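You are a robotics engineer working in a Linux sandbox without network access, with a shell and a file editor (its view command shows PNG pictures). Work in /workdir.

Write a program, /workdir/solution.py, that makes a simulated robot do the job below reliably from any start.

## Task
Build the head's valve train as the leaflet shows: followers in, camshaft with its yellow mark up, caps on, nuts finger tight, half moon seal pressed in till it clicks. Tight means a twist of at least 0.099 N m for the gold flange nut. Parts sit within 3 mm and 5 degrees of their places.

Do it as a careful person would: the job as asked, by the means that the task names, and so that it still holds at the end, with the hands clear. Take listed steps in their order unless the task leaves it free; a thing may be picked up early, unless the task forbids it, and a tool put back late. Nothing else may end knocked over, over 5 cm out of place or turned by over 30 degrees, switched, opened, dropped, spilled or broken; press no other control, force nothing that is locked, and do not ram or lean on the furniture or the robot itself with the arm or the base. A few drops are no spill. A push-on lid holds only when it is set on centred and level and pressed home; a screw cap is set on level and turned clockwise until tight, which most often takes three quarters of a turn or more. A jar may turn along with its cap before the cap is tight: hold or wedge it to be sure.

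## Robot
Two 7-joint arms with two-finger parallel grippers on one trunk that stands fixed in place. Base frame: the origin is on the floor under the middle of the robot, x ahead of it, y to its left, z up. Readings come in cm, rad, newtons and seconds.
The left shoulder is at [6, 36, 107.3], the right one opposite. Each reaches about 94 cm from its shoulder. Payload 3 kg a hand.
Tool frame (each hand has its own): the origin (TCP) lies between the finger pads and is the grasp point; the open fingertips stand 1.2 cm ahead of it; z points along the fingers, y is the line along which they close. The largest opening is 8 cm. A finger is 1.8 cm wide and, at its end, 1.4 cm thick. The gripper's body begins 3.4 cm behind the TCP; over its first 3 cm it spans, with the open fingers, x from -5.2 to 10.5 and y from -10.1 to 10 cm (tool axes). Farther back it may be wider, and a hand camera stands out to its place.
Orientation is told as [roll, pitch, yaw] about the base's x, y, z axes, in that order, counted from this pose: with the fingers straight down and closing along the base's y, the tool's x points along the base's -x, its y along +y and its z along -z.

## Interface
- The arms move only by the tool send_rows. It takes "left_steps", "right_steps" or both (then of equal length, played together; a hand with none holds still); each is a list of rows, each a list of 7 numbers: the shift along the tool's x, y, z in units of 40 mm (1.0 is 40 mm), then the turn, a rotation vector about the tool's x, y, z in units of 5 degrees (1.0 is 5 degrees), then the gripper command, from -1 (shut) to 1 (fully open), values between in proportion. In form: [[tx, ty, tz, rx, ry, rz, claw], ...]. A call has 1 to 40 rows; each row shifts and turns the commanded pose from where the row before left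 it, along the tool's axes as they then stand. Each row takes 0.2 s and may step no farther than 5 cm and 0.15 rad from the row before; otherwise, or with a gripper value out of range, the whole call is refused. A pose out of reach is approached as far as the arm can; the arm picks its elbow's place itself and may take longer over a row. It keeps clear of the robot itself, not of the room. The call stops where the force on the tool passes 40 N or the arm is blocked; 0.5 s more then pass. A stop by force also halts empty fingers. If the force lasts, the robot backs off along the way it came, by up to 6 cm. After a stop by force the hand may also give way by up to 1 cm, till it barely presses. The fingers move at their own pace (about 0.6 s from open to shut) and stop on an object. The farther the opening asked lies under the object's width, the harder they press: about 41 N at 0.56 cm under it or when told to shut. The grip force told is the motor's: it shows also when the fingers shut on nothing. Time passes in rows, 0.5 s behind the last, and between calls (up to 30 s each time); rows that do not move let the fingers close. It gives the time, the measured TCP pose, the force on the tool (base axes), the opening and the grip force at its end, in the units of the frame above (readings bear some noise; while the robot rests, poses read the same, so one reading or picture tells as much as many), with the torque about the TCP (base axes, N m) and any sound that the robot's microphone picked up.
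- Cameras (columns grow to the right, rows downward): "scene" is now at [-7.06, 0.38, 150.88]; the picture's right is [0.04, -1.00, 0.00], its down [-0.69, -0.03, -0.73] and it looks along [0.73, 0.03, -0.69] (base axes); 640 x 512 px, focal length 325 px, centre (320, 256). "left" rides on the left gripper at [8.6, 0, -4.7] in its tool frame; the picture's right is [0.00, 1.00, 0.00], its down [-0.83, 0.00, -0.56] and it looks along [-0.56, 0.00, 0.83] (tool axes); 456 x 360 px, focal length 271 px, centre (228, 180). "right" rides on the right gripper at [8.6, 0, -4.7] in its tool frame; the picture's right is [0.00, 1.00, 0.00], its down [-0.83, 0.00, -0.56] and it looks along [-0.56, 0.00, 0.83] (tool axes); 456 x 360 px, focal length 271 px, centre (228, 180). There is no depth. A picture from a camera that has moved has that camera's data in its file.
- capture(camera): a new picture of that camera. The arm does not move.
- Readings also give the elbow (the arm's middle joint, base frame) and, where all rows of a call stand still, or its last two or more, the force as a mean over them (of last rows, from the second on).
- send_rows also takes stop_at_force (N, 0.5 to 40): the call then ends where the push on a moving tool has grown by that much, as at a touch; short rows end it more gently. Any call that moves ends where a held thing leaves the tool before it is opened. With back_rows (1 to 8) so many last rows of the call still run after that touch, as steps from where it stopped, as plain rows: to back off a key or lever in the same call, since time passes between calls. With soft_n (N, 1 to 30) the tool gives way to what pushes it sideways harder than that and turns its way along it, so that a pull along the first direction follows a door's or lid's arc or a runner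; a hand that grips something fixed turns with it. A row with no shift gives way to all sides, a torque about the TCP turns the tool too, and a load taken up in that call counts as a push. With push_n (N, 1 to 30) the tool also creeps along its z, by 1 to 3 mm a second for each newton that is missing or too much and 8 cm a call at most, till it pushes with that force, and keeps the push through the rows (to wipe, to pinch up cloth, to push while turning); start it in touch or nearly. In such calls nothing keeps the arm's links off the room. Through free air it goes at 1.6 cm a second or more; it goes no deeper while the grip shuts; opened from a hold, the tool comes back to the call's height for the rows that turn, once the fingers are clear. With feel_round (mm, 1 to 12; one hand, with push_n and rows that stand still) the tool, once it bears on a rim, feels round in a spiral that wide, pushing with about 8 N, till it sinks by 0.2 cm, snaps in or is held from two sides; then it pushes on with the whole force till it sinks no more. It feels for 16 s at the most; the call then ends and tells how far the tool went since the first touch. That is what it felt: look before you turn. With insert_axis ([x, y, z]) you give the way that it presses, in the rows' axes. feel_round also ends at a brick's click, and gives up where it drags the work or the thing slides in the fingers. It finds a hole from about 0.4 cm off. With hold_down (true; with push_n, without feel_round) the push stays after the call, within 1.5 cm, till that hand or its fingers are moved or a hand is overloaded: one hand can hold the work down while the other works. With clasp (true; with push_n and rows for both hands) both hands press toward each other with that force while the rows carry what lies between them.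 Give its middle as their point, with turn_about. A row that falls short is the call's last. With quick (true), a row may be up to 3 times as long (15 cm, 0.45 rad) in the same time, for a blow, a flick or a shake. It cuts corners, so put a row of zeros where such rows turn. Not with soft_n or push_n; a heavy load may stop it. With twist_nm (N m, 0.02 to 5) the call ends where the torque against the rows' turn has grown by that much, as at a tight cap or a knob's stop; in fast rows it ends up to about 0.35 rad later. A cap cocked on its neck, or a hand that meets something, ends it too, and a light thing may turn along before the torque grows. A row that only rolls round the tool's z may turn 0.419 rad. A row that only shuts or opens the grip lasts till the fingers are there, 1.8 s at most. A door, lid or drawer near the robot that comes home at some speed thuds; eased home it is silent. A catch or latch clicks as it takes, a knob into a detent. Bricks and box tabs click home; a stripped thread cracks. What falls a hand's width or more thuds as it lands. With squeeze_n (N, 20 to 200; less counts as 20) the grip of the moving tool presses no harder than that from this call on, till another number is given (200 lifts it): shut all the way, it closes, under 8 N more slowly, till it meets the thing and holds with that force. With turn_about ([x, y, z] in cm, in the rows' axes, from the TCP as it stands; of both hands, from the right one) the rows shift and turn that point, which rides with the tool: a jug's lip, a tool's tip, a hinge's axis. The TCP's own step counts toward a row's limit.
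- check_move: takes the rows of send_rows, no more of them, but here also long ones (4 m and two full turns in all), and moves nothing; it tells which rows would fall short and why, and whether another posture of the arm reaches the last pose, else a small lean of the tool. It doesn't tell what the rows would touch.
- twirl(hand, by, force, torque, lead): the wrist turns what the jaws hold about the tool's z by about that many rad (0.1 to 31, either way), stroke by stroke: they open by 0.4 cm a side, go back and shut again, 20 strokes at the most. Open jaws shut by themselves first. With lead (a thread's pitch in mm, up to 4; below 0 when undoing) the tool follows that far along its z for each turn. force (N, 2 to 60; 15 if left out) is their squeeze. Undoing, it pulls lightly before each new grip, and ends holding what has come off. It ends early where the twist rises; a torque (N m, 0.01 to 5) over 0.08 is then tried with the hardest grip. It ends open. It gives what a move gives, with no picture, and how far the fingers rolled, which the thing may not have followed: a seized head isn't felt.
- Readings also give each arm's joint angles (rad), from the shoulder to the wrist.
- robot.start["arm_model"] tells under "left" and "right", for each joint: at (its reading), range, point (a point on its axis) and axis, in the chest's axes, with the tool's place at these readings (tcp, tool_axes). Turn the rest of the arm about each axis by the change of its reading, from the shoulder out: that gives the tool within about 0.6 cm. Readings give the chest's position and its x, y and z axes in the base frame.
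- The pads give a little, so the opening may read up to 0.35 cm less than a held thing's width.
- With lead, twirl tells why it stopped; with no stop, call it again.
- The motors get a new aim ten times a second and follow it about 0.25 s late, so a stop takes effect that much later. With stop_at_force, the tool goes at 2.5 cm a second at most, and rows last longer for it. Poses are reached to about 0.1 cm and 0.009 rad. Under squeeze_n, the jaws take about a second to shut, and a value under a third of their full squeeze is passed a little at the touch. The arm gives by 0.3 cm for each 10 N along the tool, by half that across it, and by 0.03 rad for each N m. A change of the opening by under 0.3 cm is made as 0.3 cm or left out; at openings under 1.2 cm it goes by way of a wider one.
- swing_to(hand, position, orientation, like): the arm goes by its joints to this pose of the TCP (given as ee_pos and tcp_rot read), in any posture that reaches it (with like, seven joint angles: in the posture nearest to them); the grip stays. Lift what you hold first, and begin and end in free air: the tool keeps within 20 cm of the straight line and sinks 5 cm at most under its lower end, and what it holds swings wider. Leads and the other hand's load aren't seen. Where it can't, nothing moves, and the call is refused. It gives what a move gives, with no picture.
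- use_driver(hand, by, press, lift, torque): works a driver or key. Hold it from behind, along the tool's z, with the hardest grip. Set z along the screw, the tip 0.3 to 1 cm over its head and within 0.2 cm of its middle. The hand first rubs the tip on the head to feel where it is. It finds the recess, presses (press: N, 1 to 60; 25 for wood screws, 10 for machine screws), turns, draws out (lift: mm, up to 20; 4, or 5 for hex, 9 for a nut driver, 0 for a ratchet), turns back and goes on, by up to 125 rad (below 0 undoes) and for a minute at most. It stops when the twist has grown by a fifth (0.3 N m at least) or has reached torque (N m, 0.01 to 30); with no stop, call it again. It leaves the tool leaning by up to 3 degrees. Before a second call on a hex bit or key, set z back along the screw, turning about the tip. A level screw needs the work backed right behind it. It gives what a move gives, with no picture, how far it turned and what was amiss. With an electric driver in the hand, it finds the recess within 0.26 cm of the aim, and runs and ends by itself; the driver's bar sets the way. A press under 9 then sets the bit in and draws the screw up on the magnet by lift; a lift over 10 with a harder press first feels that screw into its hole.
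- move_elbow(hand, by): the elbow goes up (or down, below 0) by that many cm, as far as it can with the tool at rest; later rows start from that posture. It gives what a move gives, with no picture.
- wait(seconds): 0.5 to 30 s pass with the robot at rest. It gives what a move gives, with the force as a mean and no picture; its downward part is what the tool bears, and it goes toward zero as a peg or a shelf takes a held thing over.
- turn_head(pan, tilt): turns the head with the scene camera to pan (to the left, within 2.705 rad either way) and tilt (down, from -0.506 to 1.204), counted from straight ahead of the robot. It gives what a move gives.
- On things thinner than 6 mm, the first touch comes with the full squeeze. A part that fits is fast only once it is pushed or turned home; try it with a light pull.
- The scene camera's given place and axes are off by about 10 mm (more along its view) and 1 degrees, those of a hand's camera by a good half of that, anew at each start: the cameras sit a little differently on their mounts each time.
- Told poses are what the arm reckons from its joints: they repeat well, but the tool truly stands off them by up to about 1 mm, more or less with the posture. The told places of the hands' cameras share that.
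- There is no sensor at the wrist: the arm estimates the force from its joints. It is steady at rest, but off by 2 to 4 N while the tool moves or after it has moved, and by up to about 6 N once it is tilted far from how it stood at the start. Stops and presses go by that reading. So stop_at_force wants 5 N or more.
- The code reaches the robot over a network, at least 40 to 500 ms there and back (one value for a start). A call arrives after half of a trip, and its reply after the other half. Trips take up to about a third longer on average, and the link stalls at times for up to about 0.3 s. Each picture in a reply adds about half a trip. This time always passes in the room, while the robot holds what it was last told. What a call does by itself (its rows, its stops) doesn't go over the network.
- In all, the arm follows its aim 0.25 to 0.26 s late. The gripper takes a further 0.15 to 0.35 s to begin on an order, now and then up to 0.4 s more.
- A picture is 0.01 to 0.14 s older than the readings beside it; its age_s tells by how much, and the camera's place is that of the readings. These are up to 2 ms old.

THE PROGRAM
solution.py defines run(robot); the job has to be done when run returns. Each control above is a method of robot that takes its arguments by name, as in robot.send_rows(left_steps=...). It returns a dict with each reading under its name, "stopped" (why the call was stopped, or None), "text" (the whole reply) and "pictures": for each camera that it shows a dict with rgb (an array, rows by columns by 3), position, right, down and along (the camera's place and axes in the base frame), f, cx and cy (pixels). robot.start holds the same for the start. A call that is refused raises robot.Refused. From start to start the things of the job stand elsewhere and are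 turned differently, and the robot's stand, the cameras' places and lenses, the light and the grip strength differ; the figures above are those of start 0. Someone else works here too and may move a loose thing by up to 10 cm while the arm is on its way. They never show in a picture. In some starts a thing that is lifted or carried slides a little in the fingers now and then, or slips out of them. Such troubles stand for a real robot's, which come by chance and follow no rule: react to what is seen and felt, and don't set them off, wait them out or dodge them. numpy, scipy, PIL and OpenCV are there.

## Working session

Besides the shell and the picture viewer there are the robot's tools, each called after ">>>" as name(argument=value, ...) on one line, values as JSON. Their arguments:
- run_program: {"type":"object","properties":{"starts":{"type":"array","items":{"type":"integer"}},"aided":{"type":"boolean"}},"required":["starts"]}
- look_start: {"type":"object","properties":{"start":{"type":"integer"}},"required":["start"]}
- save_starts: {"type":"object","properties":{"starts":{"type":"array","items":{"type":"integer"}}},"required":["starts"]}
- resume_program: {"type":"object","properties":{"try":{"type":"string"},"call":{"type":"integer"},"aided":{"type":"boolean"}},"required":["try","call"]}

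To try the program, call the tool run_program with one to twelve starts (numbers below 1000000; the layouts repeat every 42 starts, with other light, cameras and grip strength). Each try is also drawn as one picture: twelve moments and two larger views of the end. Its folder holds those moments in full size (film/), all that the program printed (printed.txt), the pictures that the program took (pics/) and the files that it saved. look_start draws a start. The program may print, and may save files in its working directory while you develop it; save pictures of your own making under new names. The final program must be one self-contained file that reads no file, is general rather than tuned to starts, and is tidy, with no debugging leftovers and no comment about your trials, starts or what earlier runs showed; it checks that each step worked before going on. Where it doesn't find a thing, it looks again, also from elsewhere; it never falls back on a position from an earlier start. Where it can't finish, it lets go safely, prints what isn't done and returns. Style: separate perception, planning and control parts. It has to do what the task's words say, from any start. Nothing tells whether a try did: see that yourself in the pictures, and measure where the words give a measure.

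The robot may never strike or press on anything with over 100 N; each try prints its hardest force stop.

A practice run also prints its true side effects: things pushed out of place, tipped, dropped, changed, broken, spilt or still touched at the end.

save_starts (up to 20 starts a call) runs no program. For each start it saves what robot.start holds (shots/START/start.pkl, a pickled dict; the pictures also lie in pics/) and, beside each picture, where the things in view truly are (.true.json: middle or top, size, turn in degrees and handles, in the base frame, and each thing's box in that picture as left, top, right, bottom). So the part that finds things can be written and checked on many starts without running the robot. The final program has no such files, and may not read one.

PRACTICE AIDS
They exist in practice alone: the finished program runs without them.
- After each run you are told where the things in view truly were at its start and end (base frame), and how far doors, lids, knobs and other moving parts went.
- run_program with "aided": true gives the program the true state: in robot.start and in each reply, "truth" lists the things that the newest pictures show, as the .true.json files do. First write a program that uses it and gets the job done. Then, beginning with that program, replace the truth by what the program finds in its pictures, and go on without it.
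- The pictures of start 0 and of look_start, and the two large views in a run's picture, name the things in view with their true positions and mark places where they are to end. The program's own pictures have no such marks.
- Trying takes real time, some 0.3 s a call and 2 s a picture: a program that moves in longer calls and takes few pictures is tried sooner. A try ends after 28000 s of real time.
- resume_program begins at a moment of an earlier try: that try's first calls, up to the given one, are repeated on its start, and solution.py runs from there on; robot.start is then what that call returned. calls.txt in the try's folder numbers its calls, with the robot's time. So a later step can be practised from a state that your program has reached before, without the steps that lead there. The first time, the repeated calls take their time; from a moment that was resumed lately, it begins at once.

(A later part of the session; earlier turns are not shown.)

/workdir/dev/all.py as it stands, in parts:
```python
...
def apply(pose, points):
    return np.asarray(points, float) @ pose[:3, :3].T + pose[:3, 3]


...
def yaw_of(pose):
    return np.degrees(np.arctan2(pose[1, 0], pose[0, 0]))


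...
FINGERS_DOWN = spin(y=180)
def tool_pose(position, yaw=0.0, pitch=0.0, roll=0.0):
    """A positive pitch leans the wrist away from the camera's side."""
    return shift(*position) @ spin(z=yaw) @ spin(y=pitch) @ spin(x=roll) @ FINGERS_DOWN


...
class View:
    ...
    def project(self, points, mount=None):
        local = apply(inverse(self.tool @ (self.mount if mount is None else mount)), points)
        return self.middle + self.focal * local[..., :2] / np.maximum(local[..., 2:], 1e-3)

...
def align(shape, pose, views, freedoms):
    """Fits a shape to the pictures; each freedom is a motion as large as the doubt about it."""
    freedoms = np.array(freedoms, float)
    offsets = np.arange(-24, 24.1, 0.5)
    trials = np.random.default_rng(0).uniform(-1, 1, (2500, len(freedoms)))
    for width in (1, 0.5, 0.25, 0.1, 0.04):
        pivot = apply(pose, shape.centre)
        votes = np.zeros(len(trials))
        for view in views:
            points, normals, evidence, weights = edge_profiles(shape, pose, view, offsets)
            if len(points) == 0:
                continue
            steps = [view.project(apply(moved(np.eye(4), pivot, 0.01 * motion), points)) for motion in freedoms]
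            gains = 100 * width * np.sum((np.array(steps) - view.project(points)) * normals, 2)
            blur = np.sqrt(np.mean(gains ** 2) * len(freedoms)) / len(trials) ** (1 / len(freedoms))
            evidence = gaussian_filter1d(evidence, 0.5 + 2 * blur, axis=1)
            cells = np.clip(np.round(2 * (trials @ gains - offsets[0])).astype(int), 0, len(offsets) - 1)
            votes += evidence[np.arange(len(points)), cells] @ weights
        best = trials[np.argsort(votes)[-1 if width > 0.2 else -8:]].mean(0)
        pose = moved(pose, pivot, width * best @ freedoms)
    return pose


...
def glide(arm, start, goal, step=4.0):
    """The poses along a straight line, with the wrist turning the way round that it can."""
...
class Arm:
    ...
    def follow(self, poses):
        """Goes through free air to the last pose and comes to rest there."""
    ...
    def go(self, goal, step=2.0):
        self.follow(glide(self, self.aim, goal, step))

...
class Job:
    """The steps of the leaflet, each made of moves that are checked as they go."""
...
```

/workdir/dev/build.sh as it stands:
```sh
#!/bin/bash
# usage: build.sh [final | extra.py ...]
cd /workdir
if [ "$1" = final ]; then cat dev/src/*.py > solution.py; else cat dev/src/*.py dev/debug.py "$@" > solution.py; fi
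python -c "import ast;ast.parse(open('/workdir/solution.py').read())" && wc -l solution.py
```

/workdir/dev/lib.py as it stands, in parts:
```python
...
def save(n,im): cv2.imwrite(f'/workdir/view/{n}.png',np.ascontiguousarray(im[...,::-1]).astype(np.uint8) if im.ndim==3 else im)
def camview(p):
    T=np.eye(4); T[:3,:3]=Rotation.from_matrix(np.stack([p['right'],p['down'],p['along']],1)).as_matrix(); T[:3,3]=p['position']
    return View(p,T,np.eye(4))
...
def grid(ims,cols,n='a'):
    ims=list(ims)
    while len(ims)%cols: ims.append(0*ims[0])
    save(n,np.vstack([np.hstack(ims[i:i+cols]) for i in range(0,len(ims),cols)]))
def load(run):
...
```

View /workdir/runs/020_start0/film.png

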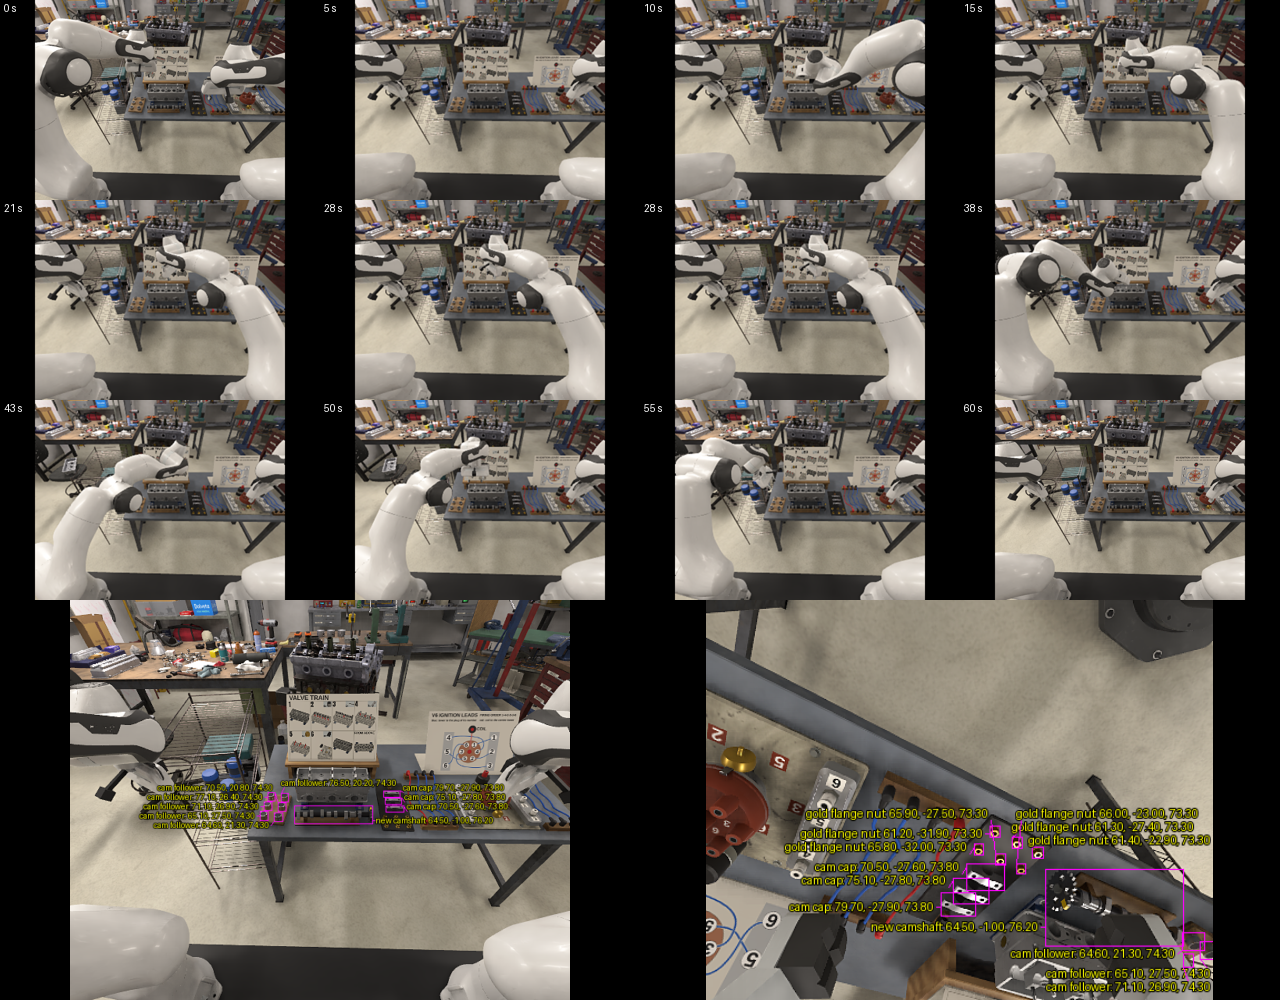

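```bash
cd /workdir; head -20 runs/020_start0/printed.txt; tail -5 runs/020_start0/calls.txt | cut -c1-300; ls runs/020_start0/film
```

```text
[    0.0]  > find_head 
[   10.4]    look 0 right (64.48 -4.00 103.69 | -179.9 35.9 0.0)
[   10.4]  > calibrate right
[   10.4]    > park left
[   12.9]    look 1 right (-7.45 -6.23 11.26 | -156.6 35.9 -0.1)
[   12.9]    calib 1 [5] head (0.12 -0.12 -0.20 | 0.1 0.0 0.0) mount (-0.00 0.00 -0.00 | -0.0 0.4 -0.3) misfit 0.013
[   12.9]    > park left
[   15.4]    look 2 right (-0.68 -2.92 13.42 | 178.5 7.9 -0.3)
[   15.4]    calib 2 [5, 5] head (0.20 -0.18 -0.26 | 0.3 0.0 0.0) mount (0.08 -0.09 0.07 | -0.2 0.4 -0.4) misfit 0.034
[   15.4]    > park left
[   18.4]    look 3 right (-2.28 0.39 13.05 | 118.5 20.2 0.1)
[   18.4]    calib 3 [5, 5, 5] head (0.11 0.37 -0.72 | 0.3 0.0 0.0) mount (-0.45 -0.17 0.54 | -0.3 0.4 -0.3) misfit 0.045
[   18.4]    > park left
[   21.4]    look 4 right (-3.26 -4.01 13.43 | 58.7 8.1 0.2)
[   21.4]    calib 4 [5, 5, 5, 4] head (0.10 0.40 -0.75 | 0.4 0.0 0.0) mount (-0.46 -0.12 0.57 | -0.4 0.3 -0.2) misfit 0.037
[   21.4]    > park left
[   24.7]    look 5 right (-7.53 -8.09 12.80 | -1.8 21.8 -0.2)
[   24.7]    calib 5 [5, 5, 5, 4, 3] head (0.08 0.39 -0.70 | 0.3 0.0 0.0) mount (-0.40 -0.09 0.52 | -0.2 0.2 -0.2) misfit 0.054
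[   24.7]    > park left
[   27.8]    look 6 right (-1.19 -3.30 13.51 | -61.5 5.1 0.1)
27 49.9 s capture
28 52.8 s send_rows
29 52.9 s capture
30 55.5 s send_rows
31 59.5 s send_rows
00_0s.png
01_5s.png
02_10s.png
03_15s.png
04_21s.png
05_28s.png
06_28s.png
07_38s.png
08_43s.png
09_50s.png
10_55s.png
11_60s.png
```

```bash
cd /workdir && python - <<'EOF'
import cv2
a=cv2.imread('runs/020_start0/film/10_55s.png'); b=cv2.imread('runs/020_start0/film/09_50s.png'); print(a.shape)
import numpy as np
cv2.imwrite('view/a.png',np.hstack([cv2.resize(x[40:340,0:400],None,fx=1.6,fy=1.6,interpolation=cv2.INTER_CUBIC) for x in (b,a)]))
EOF
```

```text
(400, 640, 3)
```

View /workdir/view/a.png

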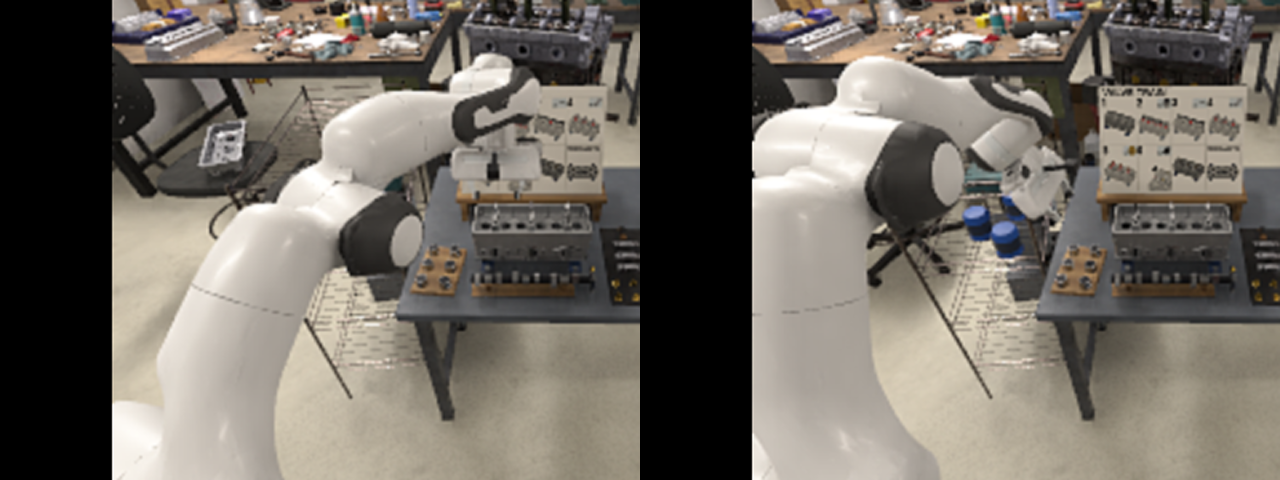

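```bash
cd /workdir && python - <<'EOF'
import cv2,numpy as np
def sheet(ids,n):
    ims=[]
    for s in ids:
        a=cv2.imread(f'shots/{s}/pics/000_scene.png')[60:440,60:580].copy()
        cv2.putText(a,str(s),(5,25),0,.9,(0,255,0),2); ims.append(a)
    cv2.imwrite(f'view/{n}.png',np.vstack([np.hstack(ims[i:i+3]) for i in range(0,len(ims),3)]))
sheet(range(0,9),'a'); sheet([11,14,16,20,28,33,40,41,42],'b')
EOF
```

```text
(no output)
```

View /workdir/view/a.png

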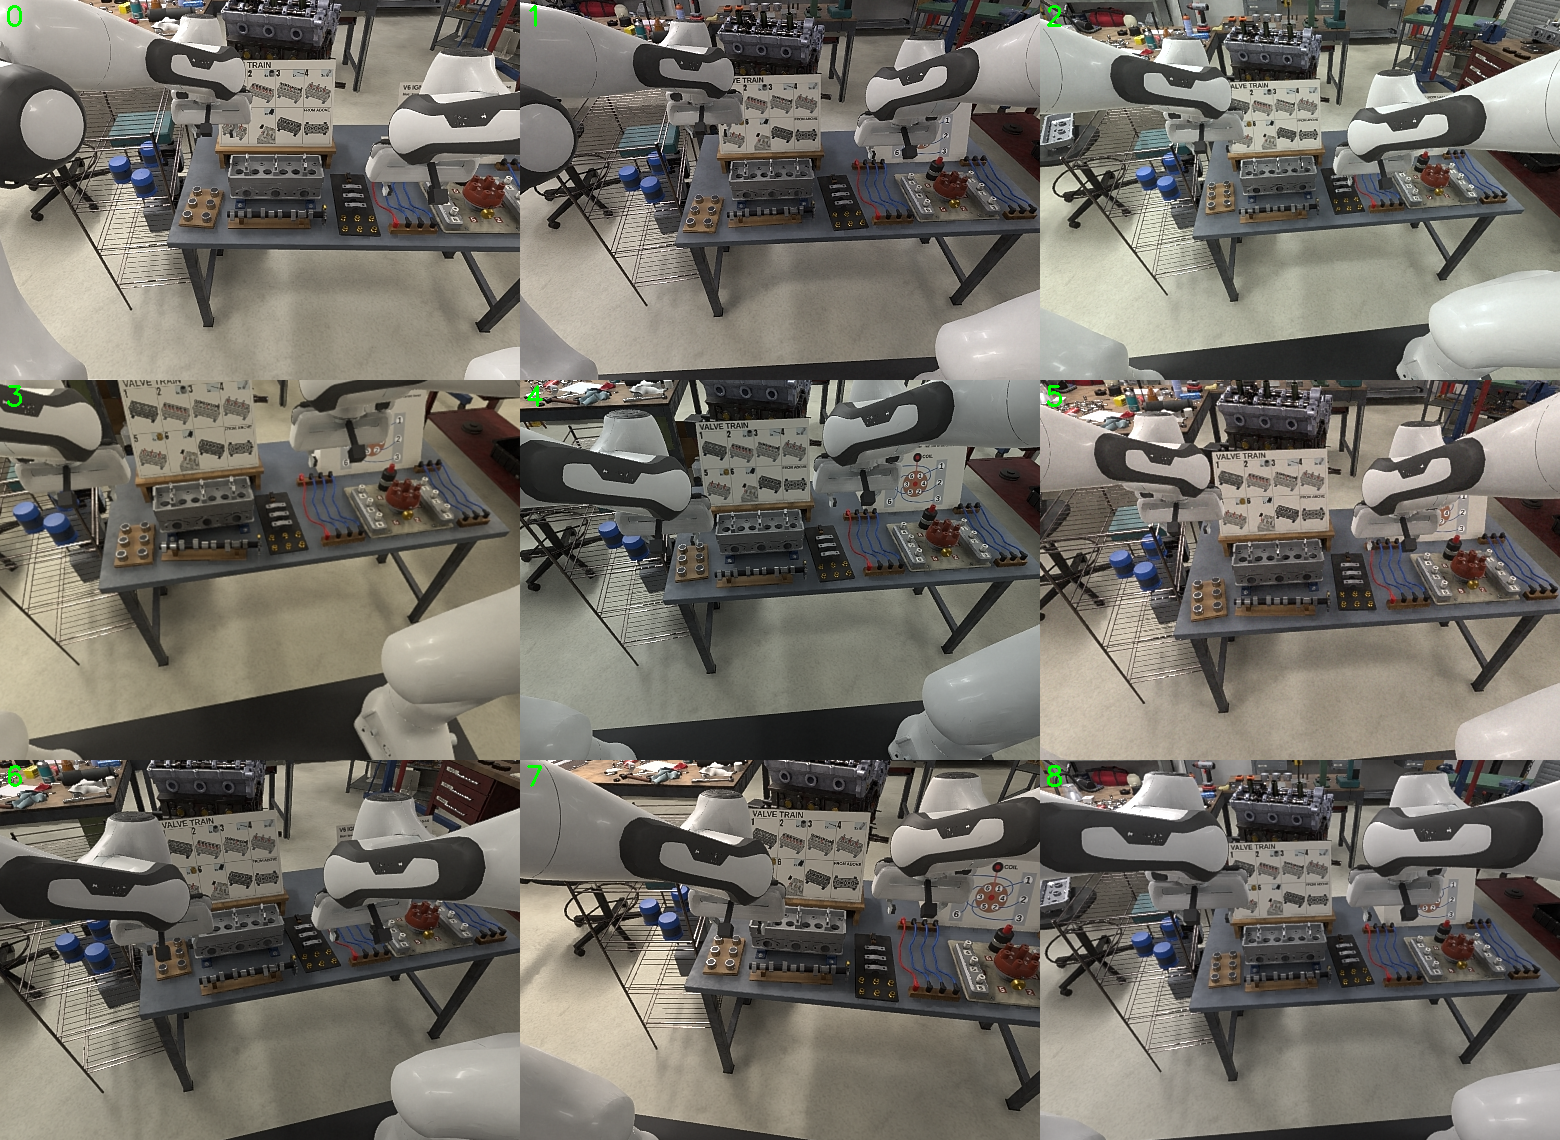

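View /workdir/view/b.png

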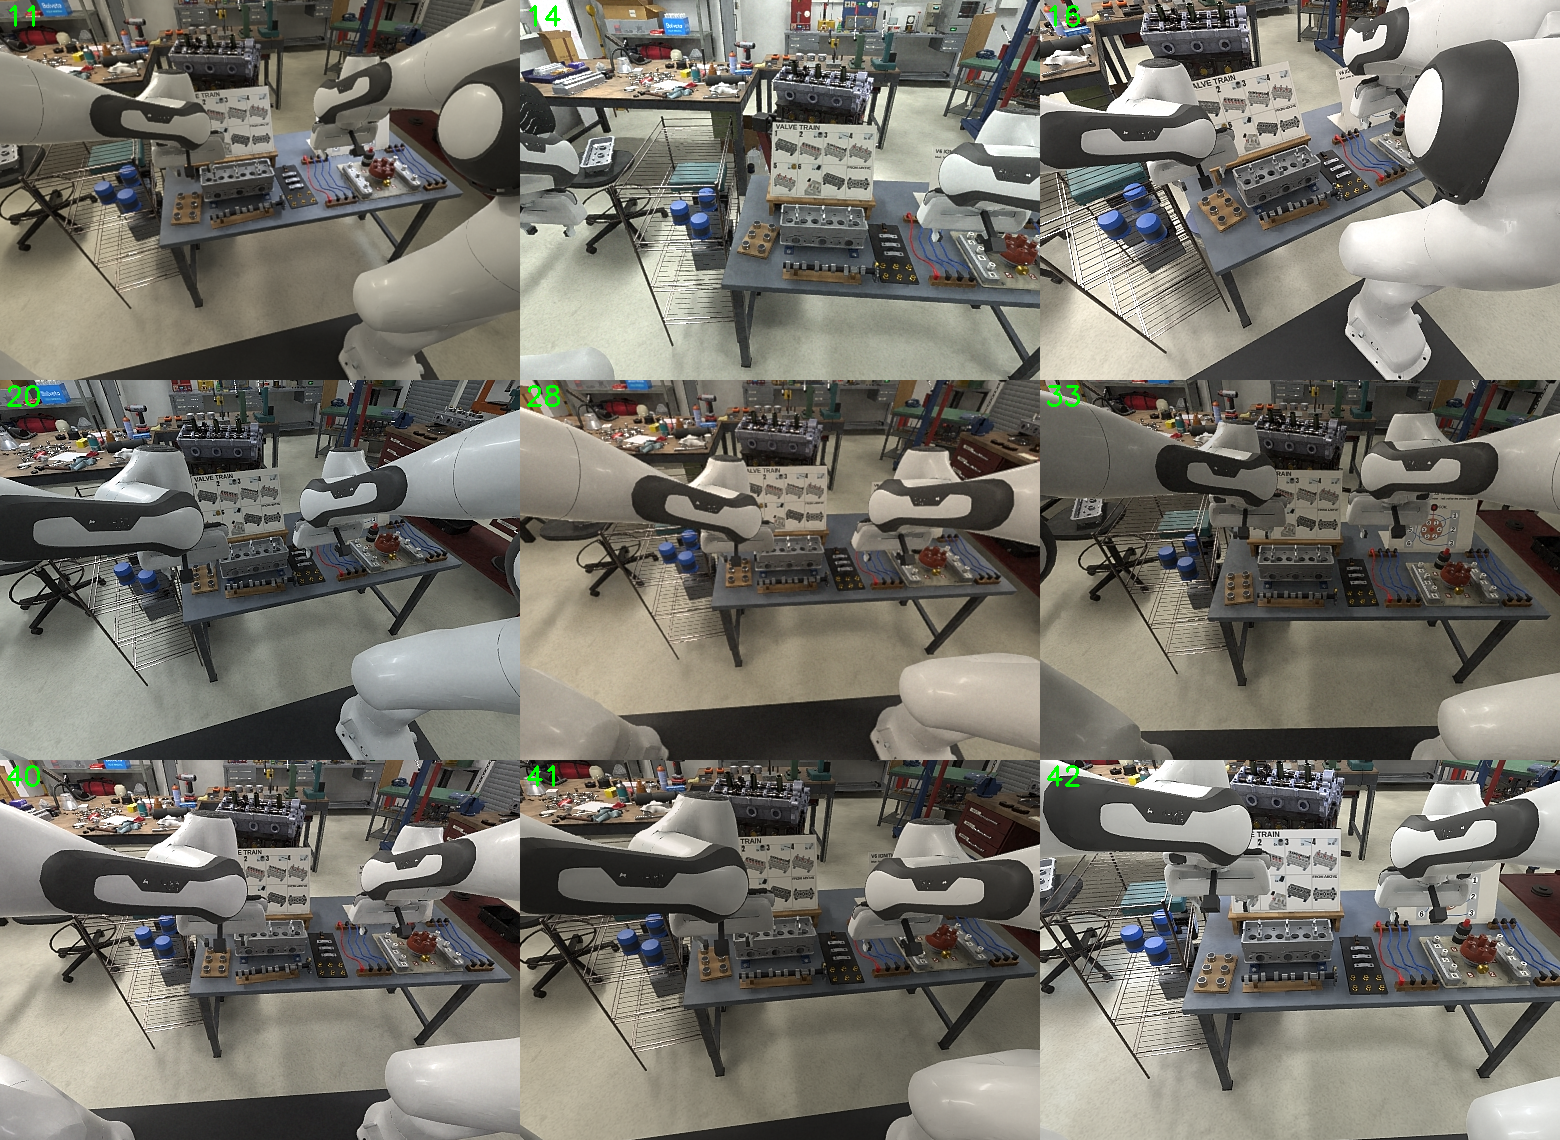

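```bash
cd /workdir && cat > /tmp/t.py <<'EOF'
exec(open('/workdir/dev/lib.py').read())
L=load(19)
ims=[cv2.resize(L['V'][i].rgb,None,fx=1.7,fy=1.7,interpolation=cv2.INTER_CUBIC) for i in (3,4,6,8)]
grid([255*(np.clip(i,0,255)/255)**.8 for i in ims],2)
EOF
python /tmp/t.py
```

```text
(no output)
```

View /workdir/view/a.png

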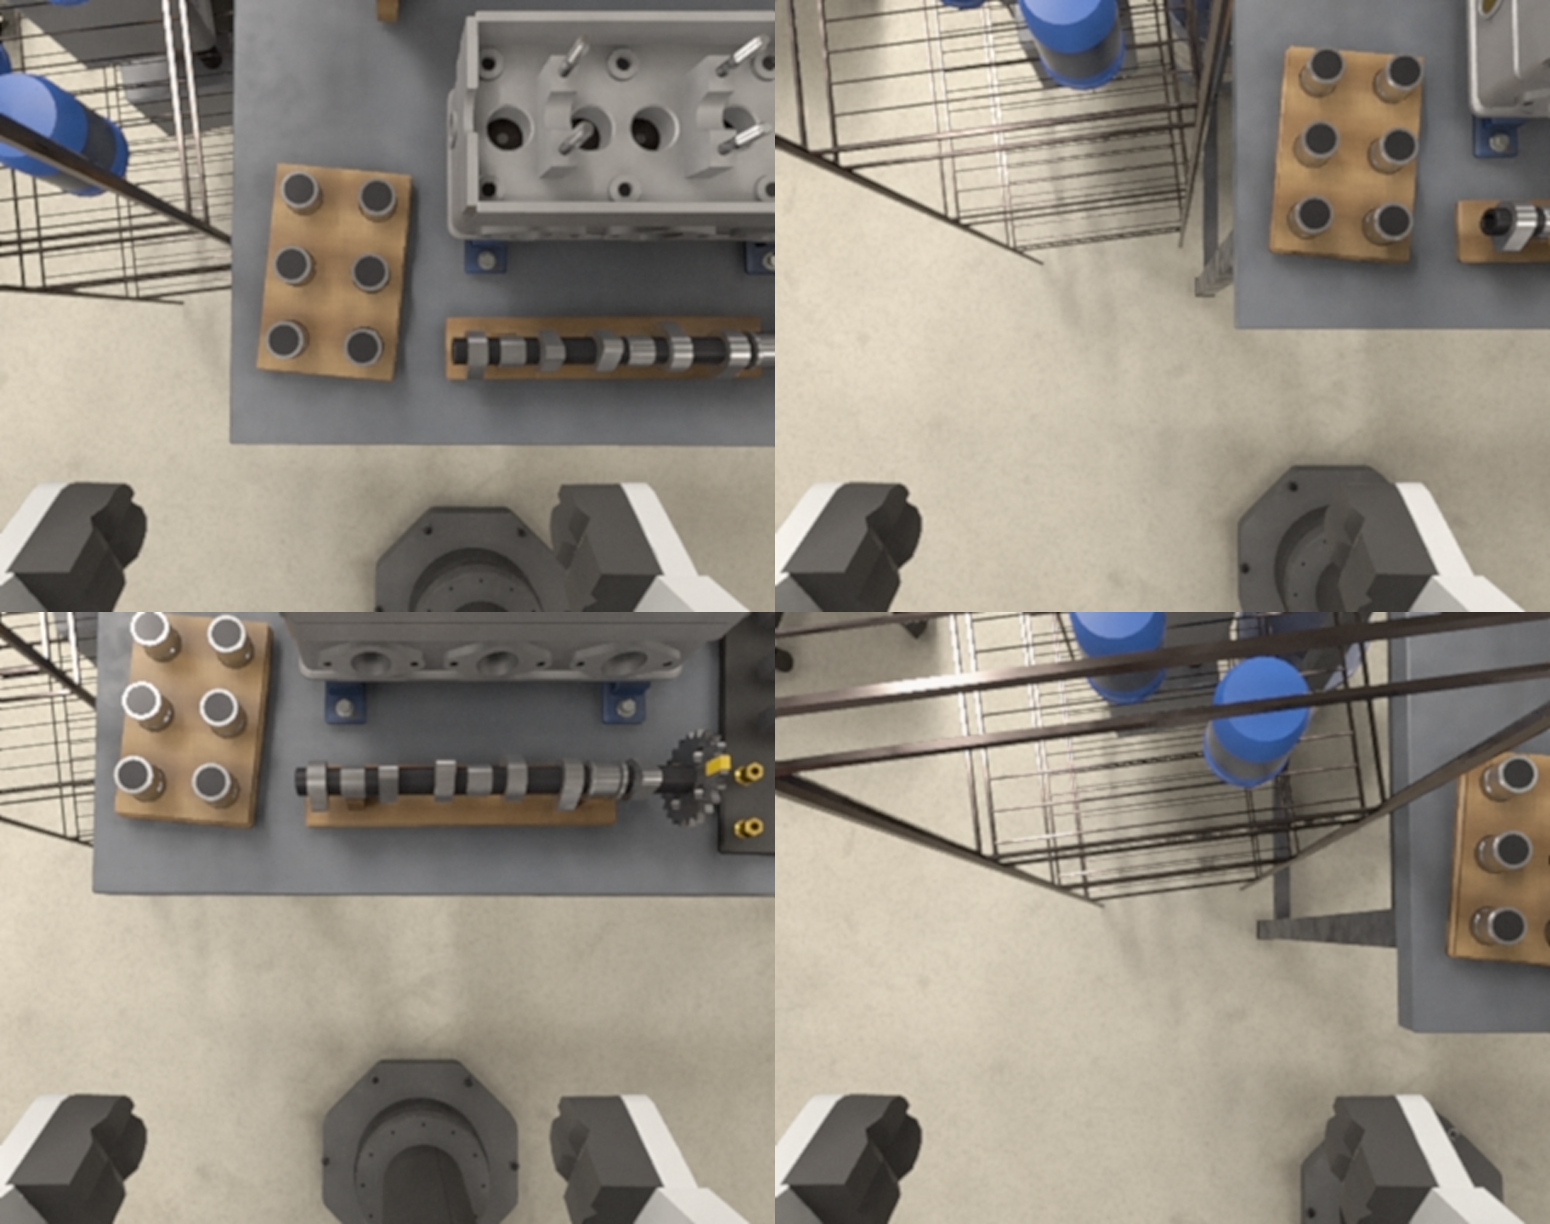

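```bash
cd /workdir && cat > /tmp/t.py <<'EOF'
exec(open('/workdir/dev/lib.py').read())
L=load(19); M=load(20)['mounts'][0]
def ray(i,u,v):
    V=L['V'][i]; V.mount=M
    px=(np.array([u,v])+.5)/1.7-.5
    return V.eye,(V.tool@V.mount)[:3,:3]@[*(px-V.middle),V.focal]
def post(obs):
    A=[];b=[]
    for i,u,v in obs:
        o,d=ray(i,u,v); n=np.array([-d[1],d[0]]); n/=np.linalg.norm(n); A.append(n); b.append(n@o[:2])
    x=np.linalg.lstsq(np.array(A),np.array(b),rcond=None)[0]; return x,np.array(A)@x-b
R=post([(3,0,120),(3,230,236),(4,450,0),(4,408,243),(8,775,98),(8,468,276),(6,0,20),(6,95,90)]); print('near right post',R)
Lp=post([(3,0,290),(3,183,303),(4,0,140),(4,265,262),(8,0,168),(8,328,293)]); print('near left post',Lp)
# top rails in view 8: intersect with the vertical plane through both posts
a,b=R[0],Lp[0]; n=np.array([-(b-a)[1],(b-a)[0],0])
for u,v in [(0,92),(700,8),(0,160),(775,55)]:
    o,d=ray(8,u,v); t=(n@(np.r_[a,0]-o))/(n@d); print(o+t*d)
for i in (3,): 
    for u,v in [(232,441),(236,0)]:
        o,d=ray(i,u,v); print('bench edge',o+d*(72-o[2])/d[2])
# scene view of start 14
s=pickle.load(open('/workdir/shots/14/start.pkl','rb')); p=s['pictures']['scene']; v=camview(p)
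im=cv2.resize(v.rgb,None,fx=3,fy=3,interpolation=cv2.INTER_CUBIC)
for P in (a,b):
    for z in (0,72,90,100,110):
        u=v.project(np.r_[P+[0,-10],z]); cv2.circle(im,(int(u[0]*3+1),int(u[1]*3+1)),4,(255,0,0),-1); cv2.putText(im,str(z),(int(u[0]*3+6),int(u[1]*3)),0,.5,(255,0,0),1)
save('a',im[350:1300,200:1700])
EOF
python /tmp/t.py
```

```text
near right post (array([75.145, 35.782]), array([-0.086,  0.278, -0.06 ,  0.549, -0.238, -0.206, -0.446, -0.121]))
near left post (array([70.554, 68.28 ]), array([-0.249,  0.307, -0.386,  0.14 , -0.314,  0.504]))
[71.025 64.948 99.002]
[73.82  45.161 98.396]
[70.542 68.366 94.967]
[74.551 39.986 94.801]
bench edge [56.445 32.463 72.   ]
bench edge [94.888 32.914 72.   ]
```

View /workdir/view/a.png

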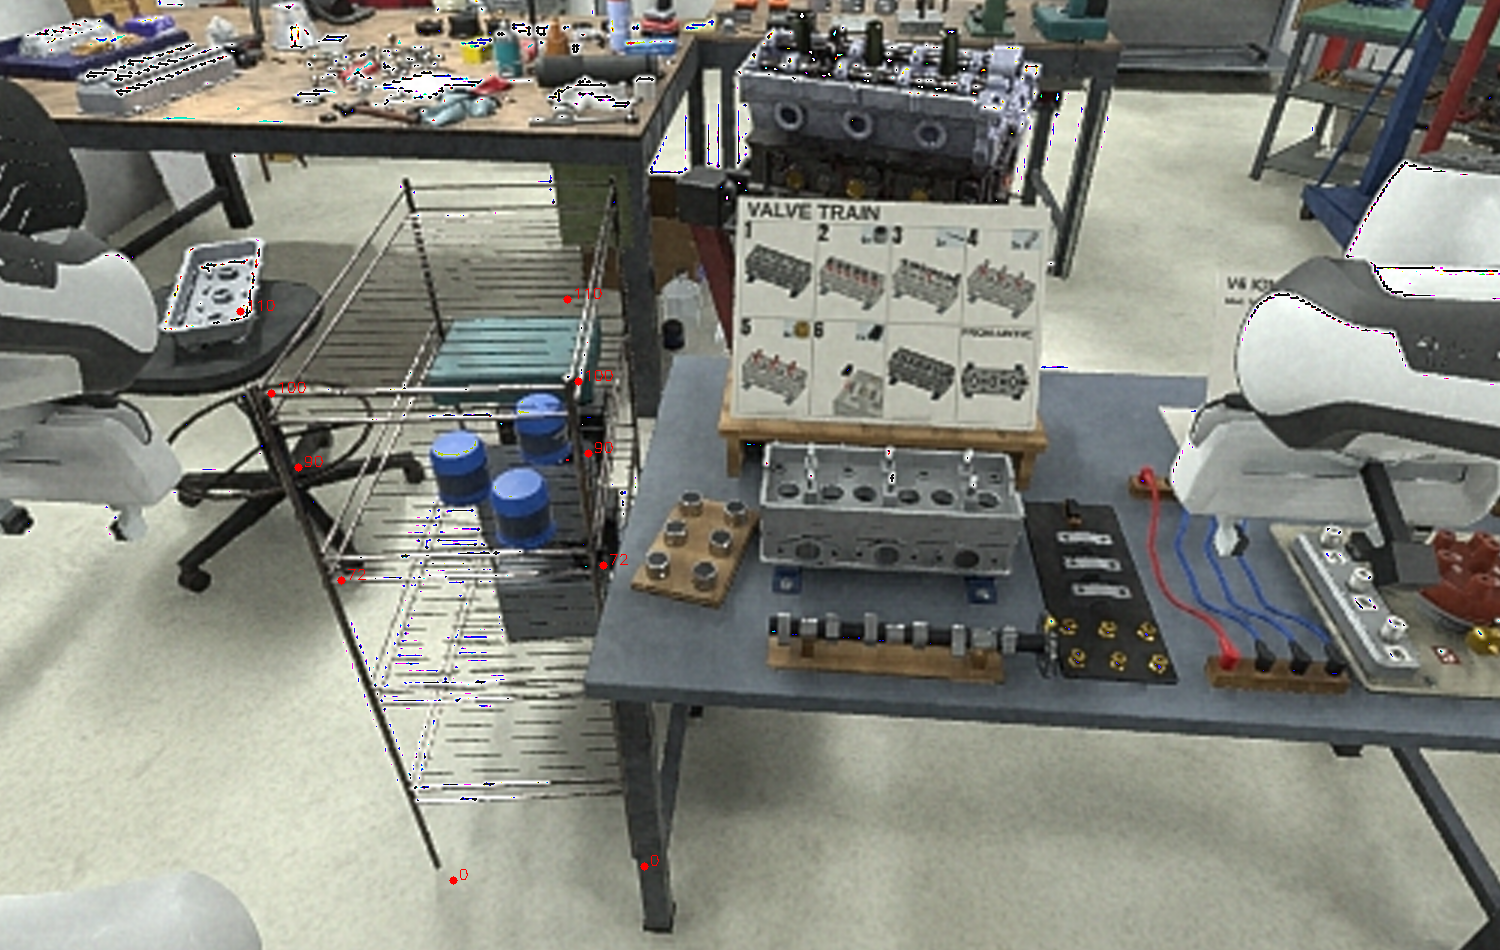

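```bash
cd /workdir && sed -i 's/def save(n,im): cv2.imwrite(f.\/workdir\/view\/{n}.png.,np.ascontiguousarray(im\[...,::-1\]).astype(np.uint8) if im.ndim==3 else im)/def save(n,im): cv2.imwrite(f"\/workdir\/view\/{n}.png",np.clip(np.ascontiguousarray(im[...,::-1]),0,255).astype(np.uint8) if im.ndim==3 else im)/' dev/lib.py && cat > dev/x_wrist.py <<'EOF'
def _b(self):
    b=self.bench; r=self.arms[0].robot; out=[]
    for a in self.arms: a.go(a.parking,4)
    r.turn_head(pan=0,tilt=0.45)
    for a in self.arms:
        for yaw in (0,90,-90,180):
            a.follow(glide(a,a.aim,tool_pose((72,6*a.sign,108),yaw)))
            out.append((a.side,a.pose,r.capture(camera="scene")["pictures"]["scene"],dict(a.readings,pictures=None)))
        a.go(a.parking,4)
    _pk.dump(out,open("wr.pkl","wb"))
Job.build=_b
Job.withdraw=lambda s:None
EOF
dev/build.sh dev/x_wrist.py
```

```text
1463 solution.py
```

>>> run_program(starts=[0], aided=true)

```text
start 0: the program ran to its end; ended at 56 s after 21 calls; force stops 0; side effects: none; picture: runs/021_start0/film.png
truly, at the start (base frame, cm): cam follower middle [65.1, 27.5, 74.3], turned -95.0 degrees; cam follower middle [64.6, 21.3, 74.3], turned -95.0 degrees; cam follower middle [71.1, 26.9, 74.3], turned -95.0 degrees; cam follower middle [70.5, 20.8, 74.3], turned -95.0 degrees; cam follower middle [77.1, 26.4, 74.3], turned -95.0 degrees; cam follower middle [76.5, 20.2, 74.3], turned -95.0 degrees; new camshaft middle [64.5, -1.0, 76.2], turned -90.0 degrees; cam cap middle [70.5, -27.6, 73.8], turned -2.0 degrees; cam cap middle [75.1, -27.8, 73.8], turned -2.0 degrees; cam cap middle [79.7, -27.9, 73.8], turned -2.0 degrees; gold flange nut middle [61.4, -22.9, 73.3], turned -92.0 degrees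; gold flange nut middle [61.3, -27.4, 73.3], turned -92.0 degrees; gold flange nut middle [61.2, -31.9, 73.3], turned -92.0 degrees; gold flange nut middle [66.0, -23.0, 73.3], turned -92.0 degrees; gold flange nut middle [65.9, -27.5, 73.3], turned -92.0 degrees; gold flange nut middle [65.8, -32.0, 73.3], turned -92.0 degrees
truly, at the end (base frame, cm): cam follower middle [65.1, 27.5, 74.3], turned -95.0 degrees; cam follower middle [64.6, 21.3, 74.3], turned -95.0 degrees; cam follower middle [71.1, 26.9, 74.3], turned -95.0 degrees; cam follower middle [70.5, 20.8, 74.3], turned -95.0 degrees; cam follower middle [77.1, 26.4, 74.3], turned -95.0 degrees; cam follower middle [76.5, 20.2, 74.3], turned -95.0 degrees; new camshaft middle [64.5, -1.0, 76.2], turned -90.0 degrees; cam cap middle [70.5, -27.6, 73.8], turned -2.0 degrees; cam cap middle [75.1, -27.8, 73.8], turned -2.0 degrees; cam cap middle [79.7, -27.9, 73.8], turned -2.0 degrees; gold flange nut middle [61.4, -22.9, 73.3], turned -92.0 degrees; gold flange nut middle [61.3, -27.4, 73.3], turned -92.0 degrees; gold flange nut middle [61.2, -31.9, 73.3], turned -92.0 degrees; gold flange nut middle [66.0, -23.0, 73.3], turned -92.0 degrees; gold flange nut middle [65.9, -27.5, 73.3], turned -92.0 degrees; gold flange nut middle [65.8, -32.0, 73.3], turned -92.0 degrees
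not done: 6 x follower
not done: 1 x camshaft
not done: 3 x cap
not done: 6 x nut
not done: 1 x seal
[   55.7]  END cpu 0.724831456
```

```bash
cd /workdir && cat > /tmp/t.py <<'EOF'
exec(open('/workdir/dev/lib.py').read())
O=pickle.load(open('/workdir/runs/021_start0/wr.pkl','rb'))
ims=[]
for side,T,p,R in O:
    v=camview(p); c=v.project(apply(T,[0,0,-17])); k=2.6; S=390
    M=np.array([[k,0,S/2-k*c[0]],[0,k,S/2-k*c[1]]])
    im=cv2.warpAffine(v.rgb,M,(S,S),flags=cv2.INTER_CUBIC)
    for z in (0,-11,-15,-20.7,-28):
        for y in (-10,-5,0,5,10):
            u=v.project(T[:3,3]+[0,y,-z])*k+M[:,2]; cv2.circle(im,(int(u[0]),int(u[1])),2,(255,0,0),-1)
    cv2.putText(im,f'{side} {yaw_of(T@FINGERS_DOWN):.0f}',(3,14),0,.5,(0,255,0),1)
    ims.append(im)
grid(ims,4)
EOF
python /tmp/t.py
```

```text
(no output)
```

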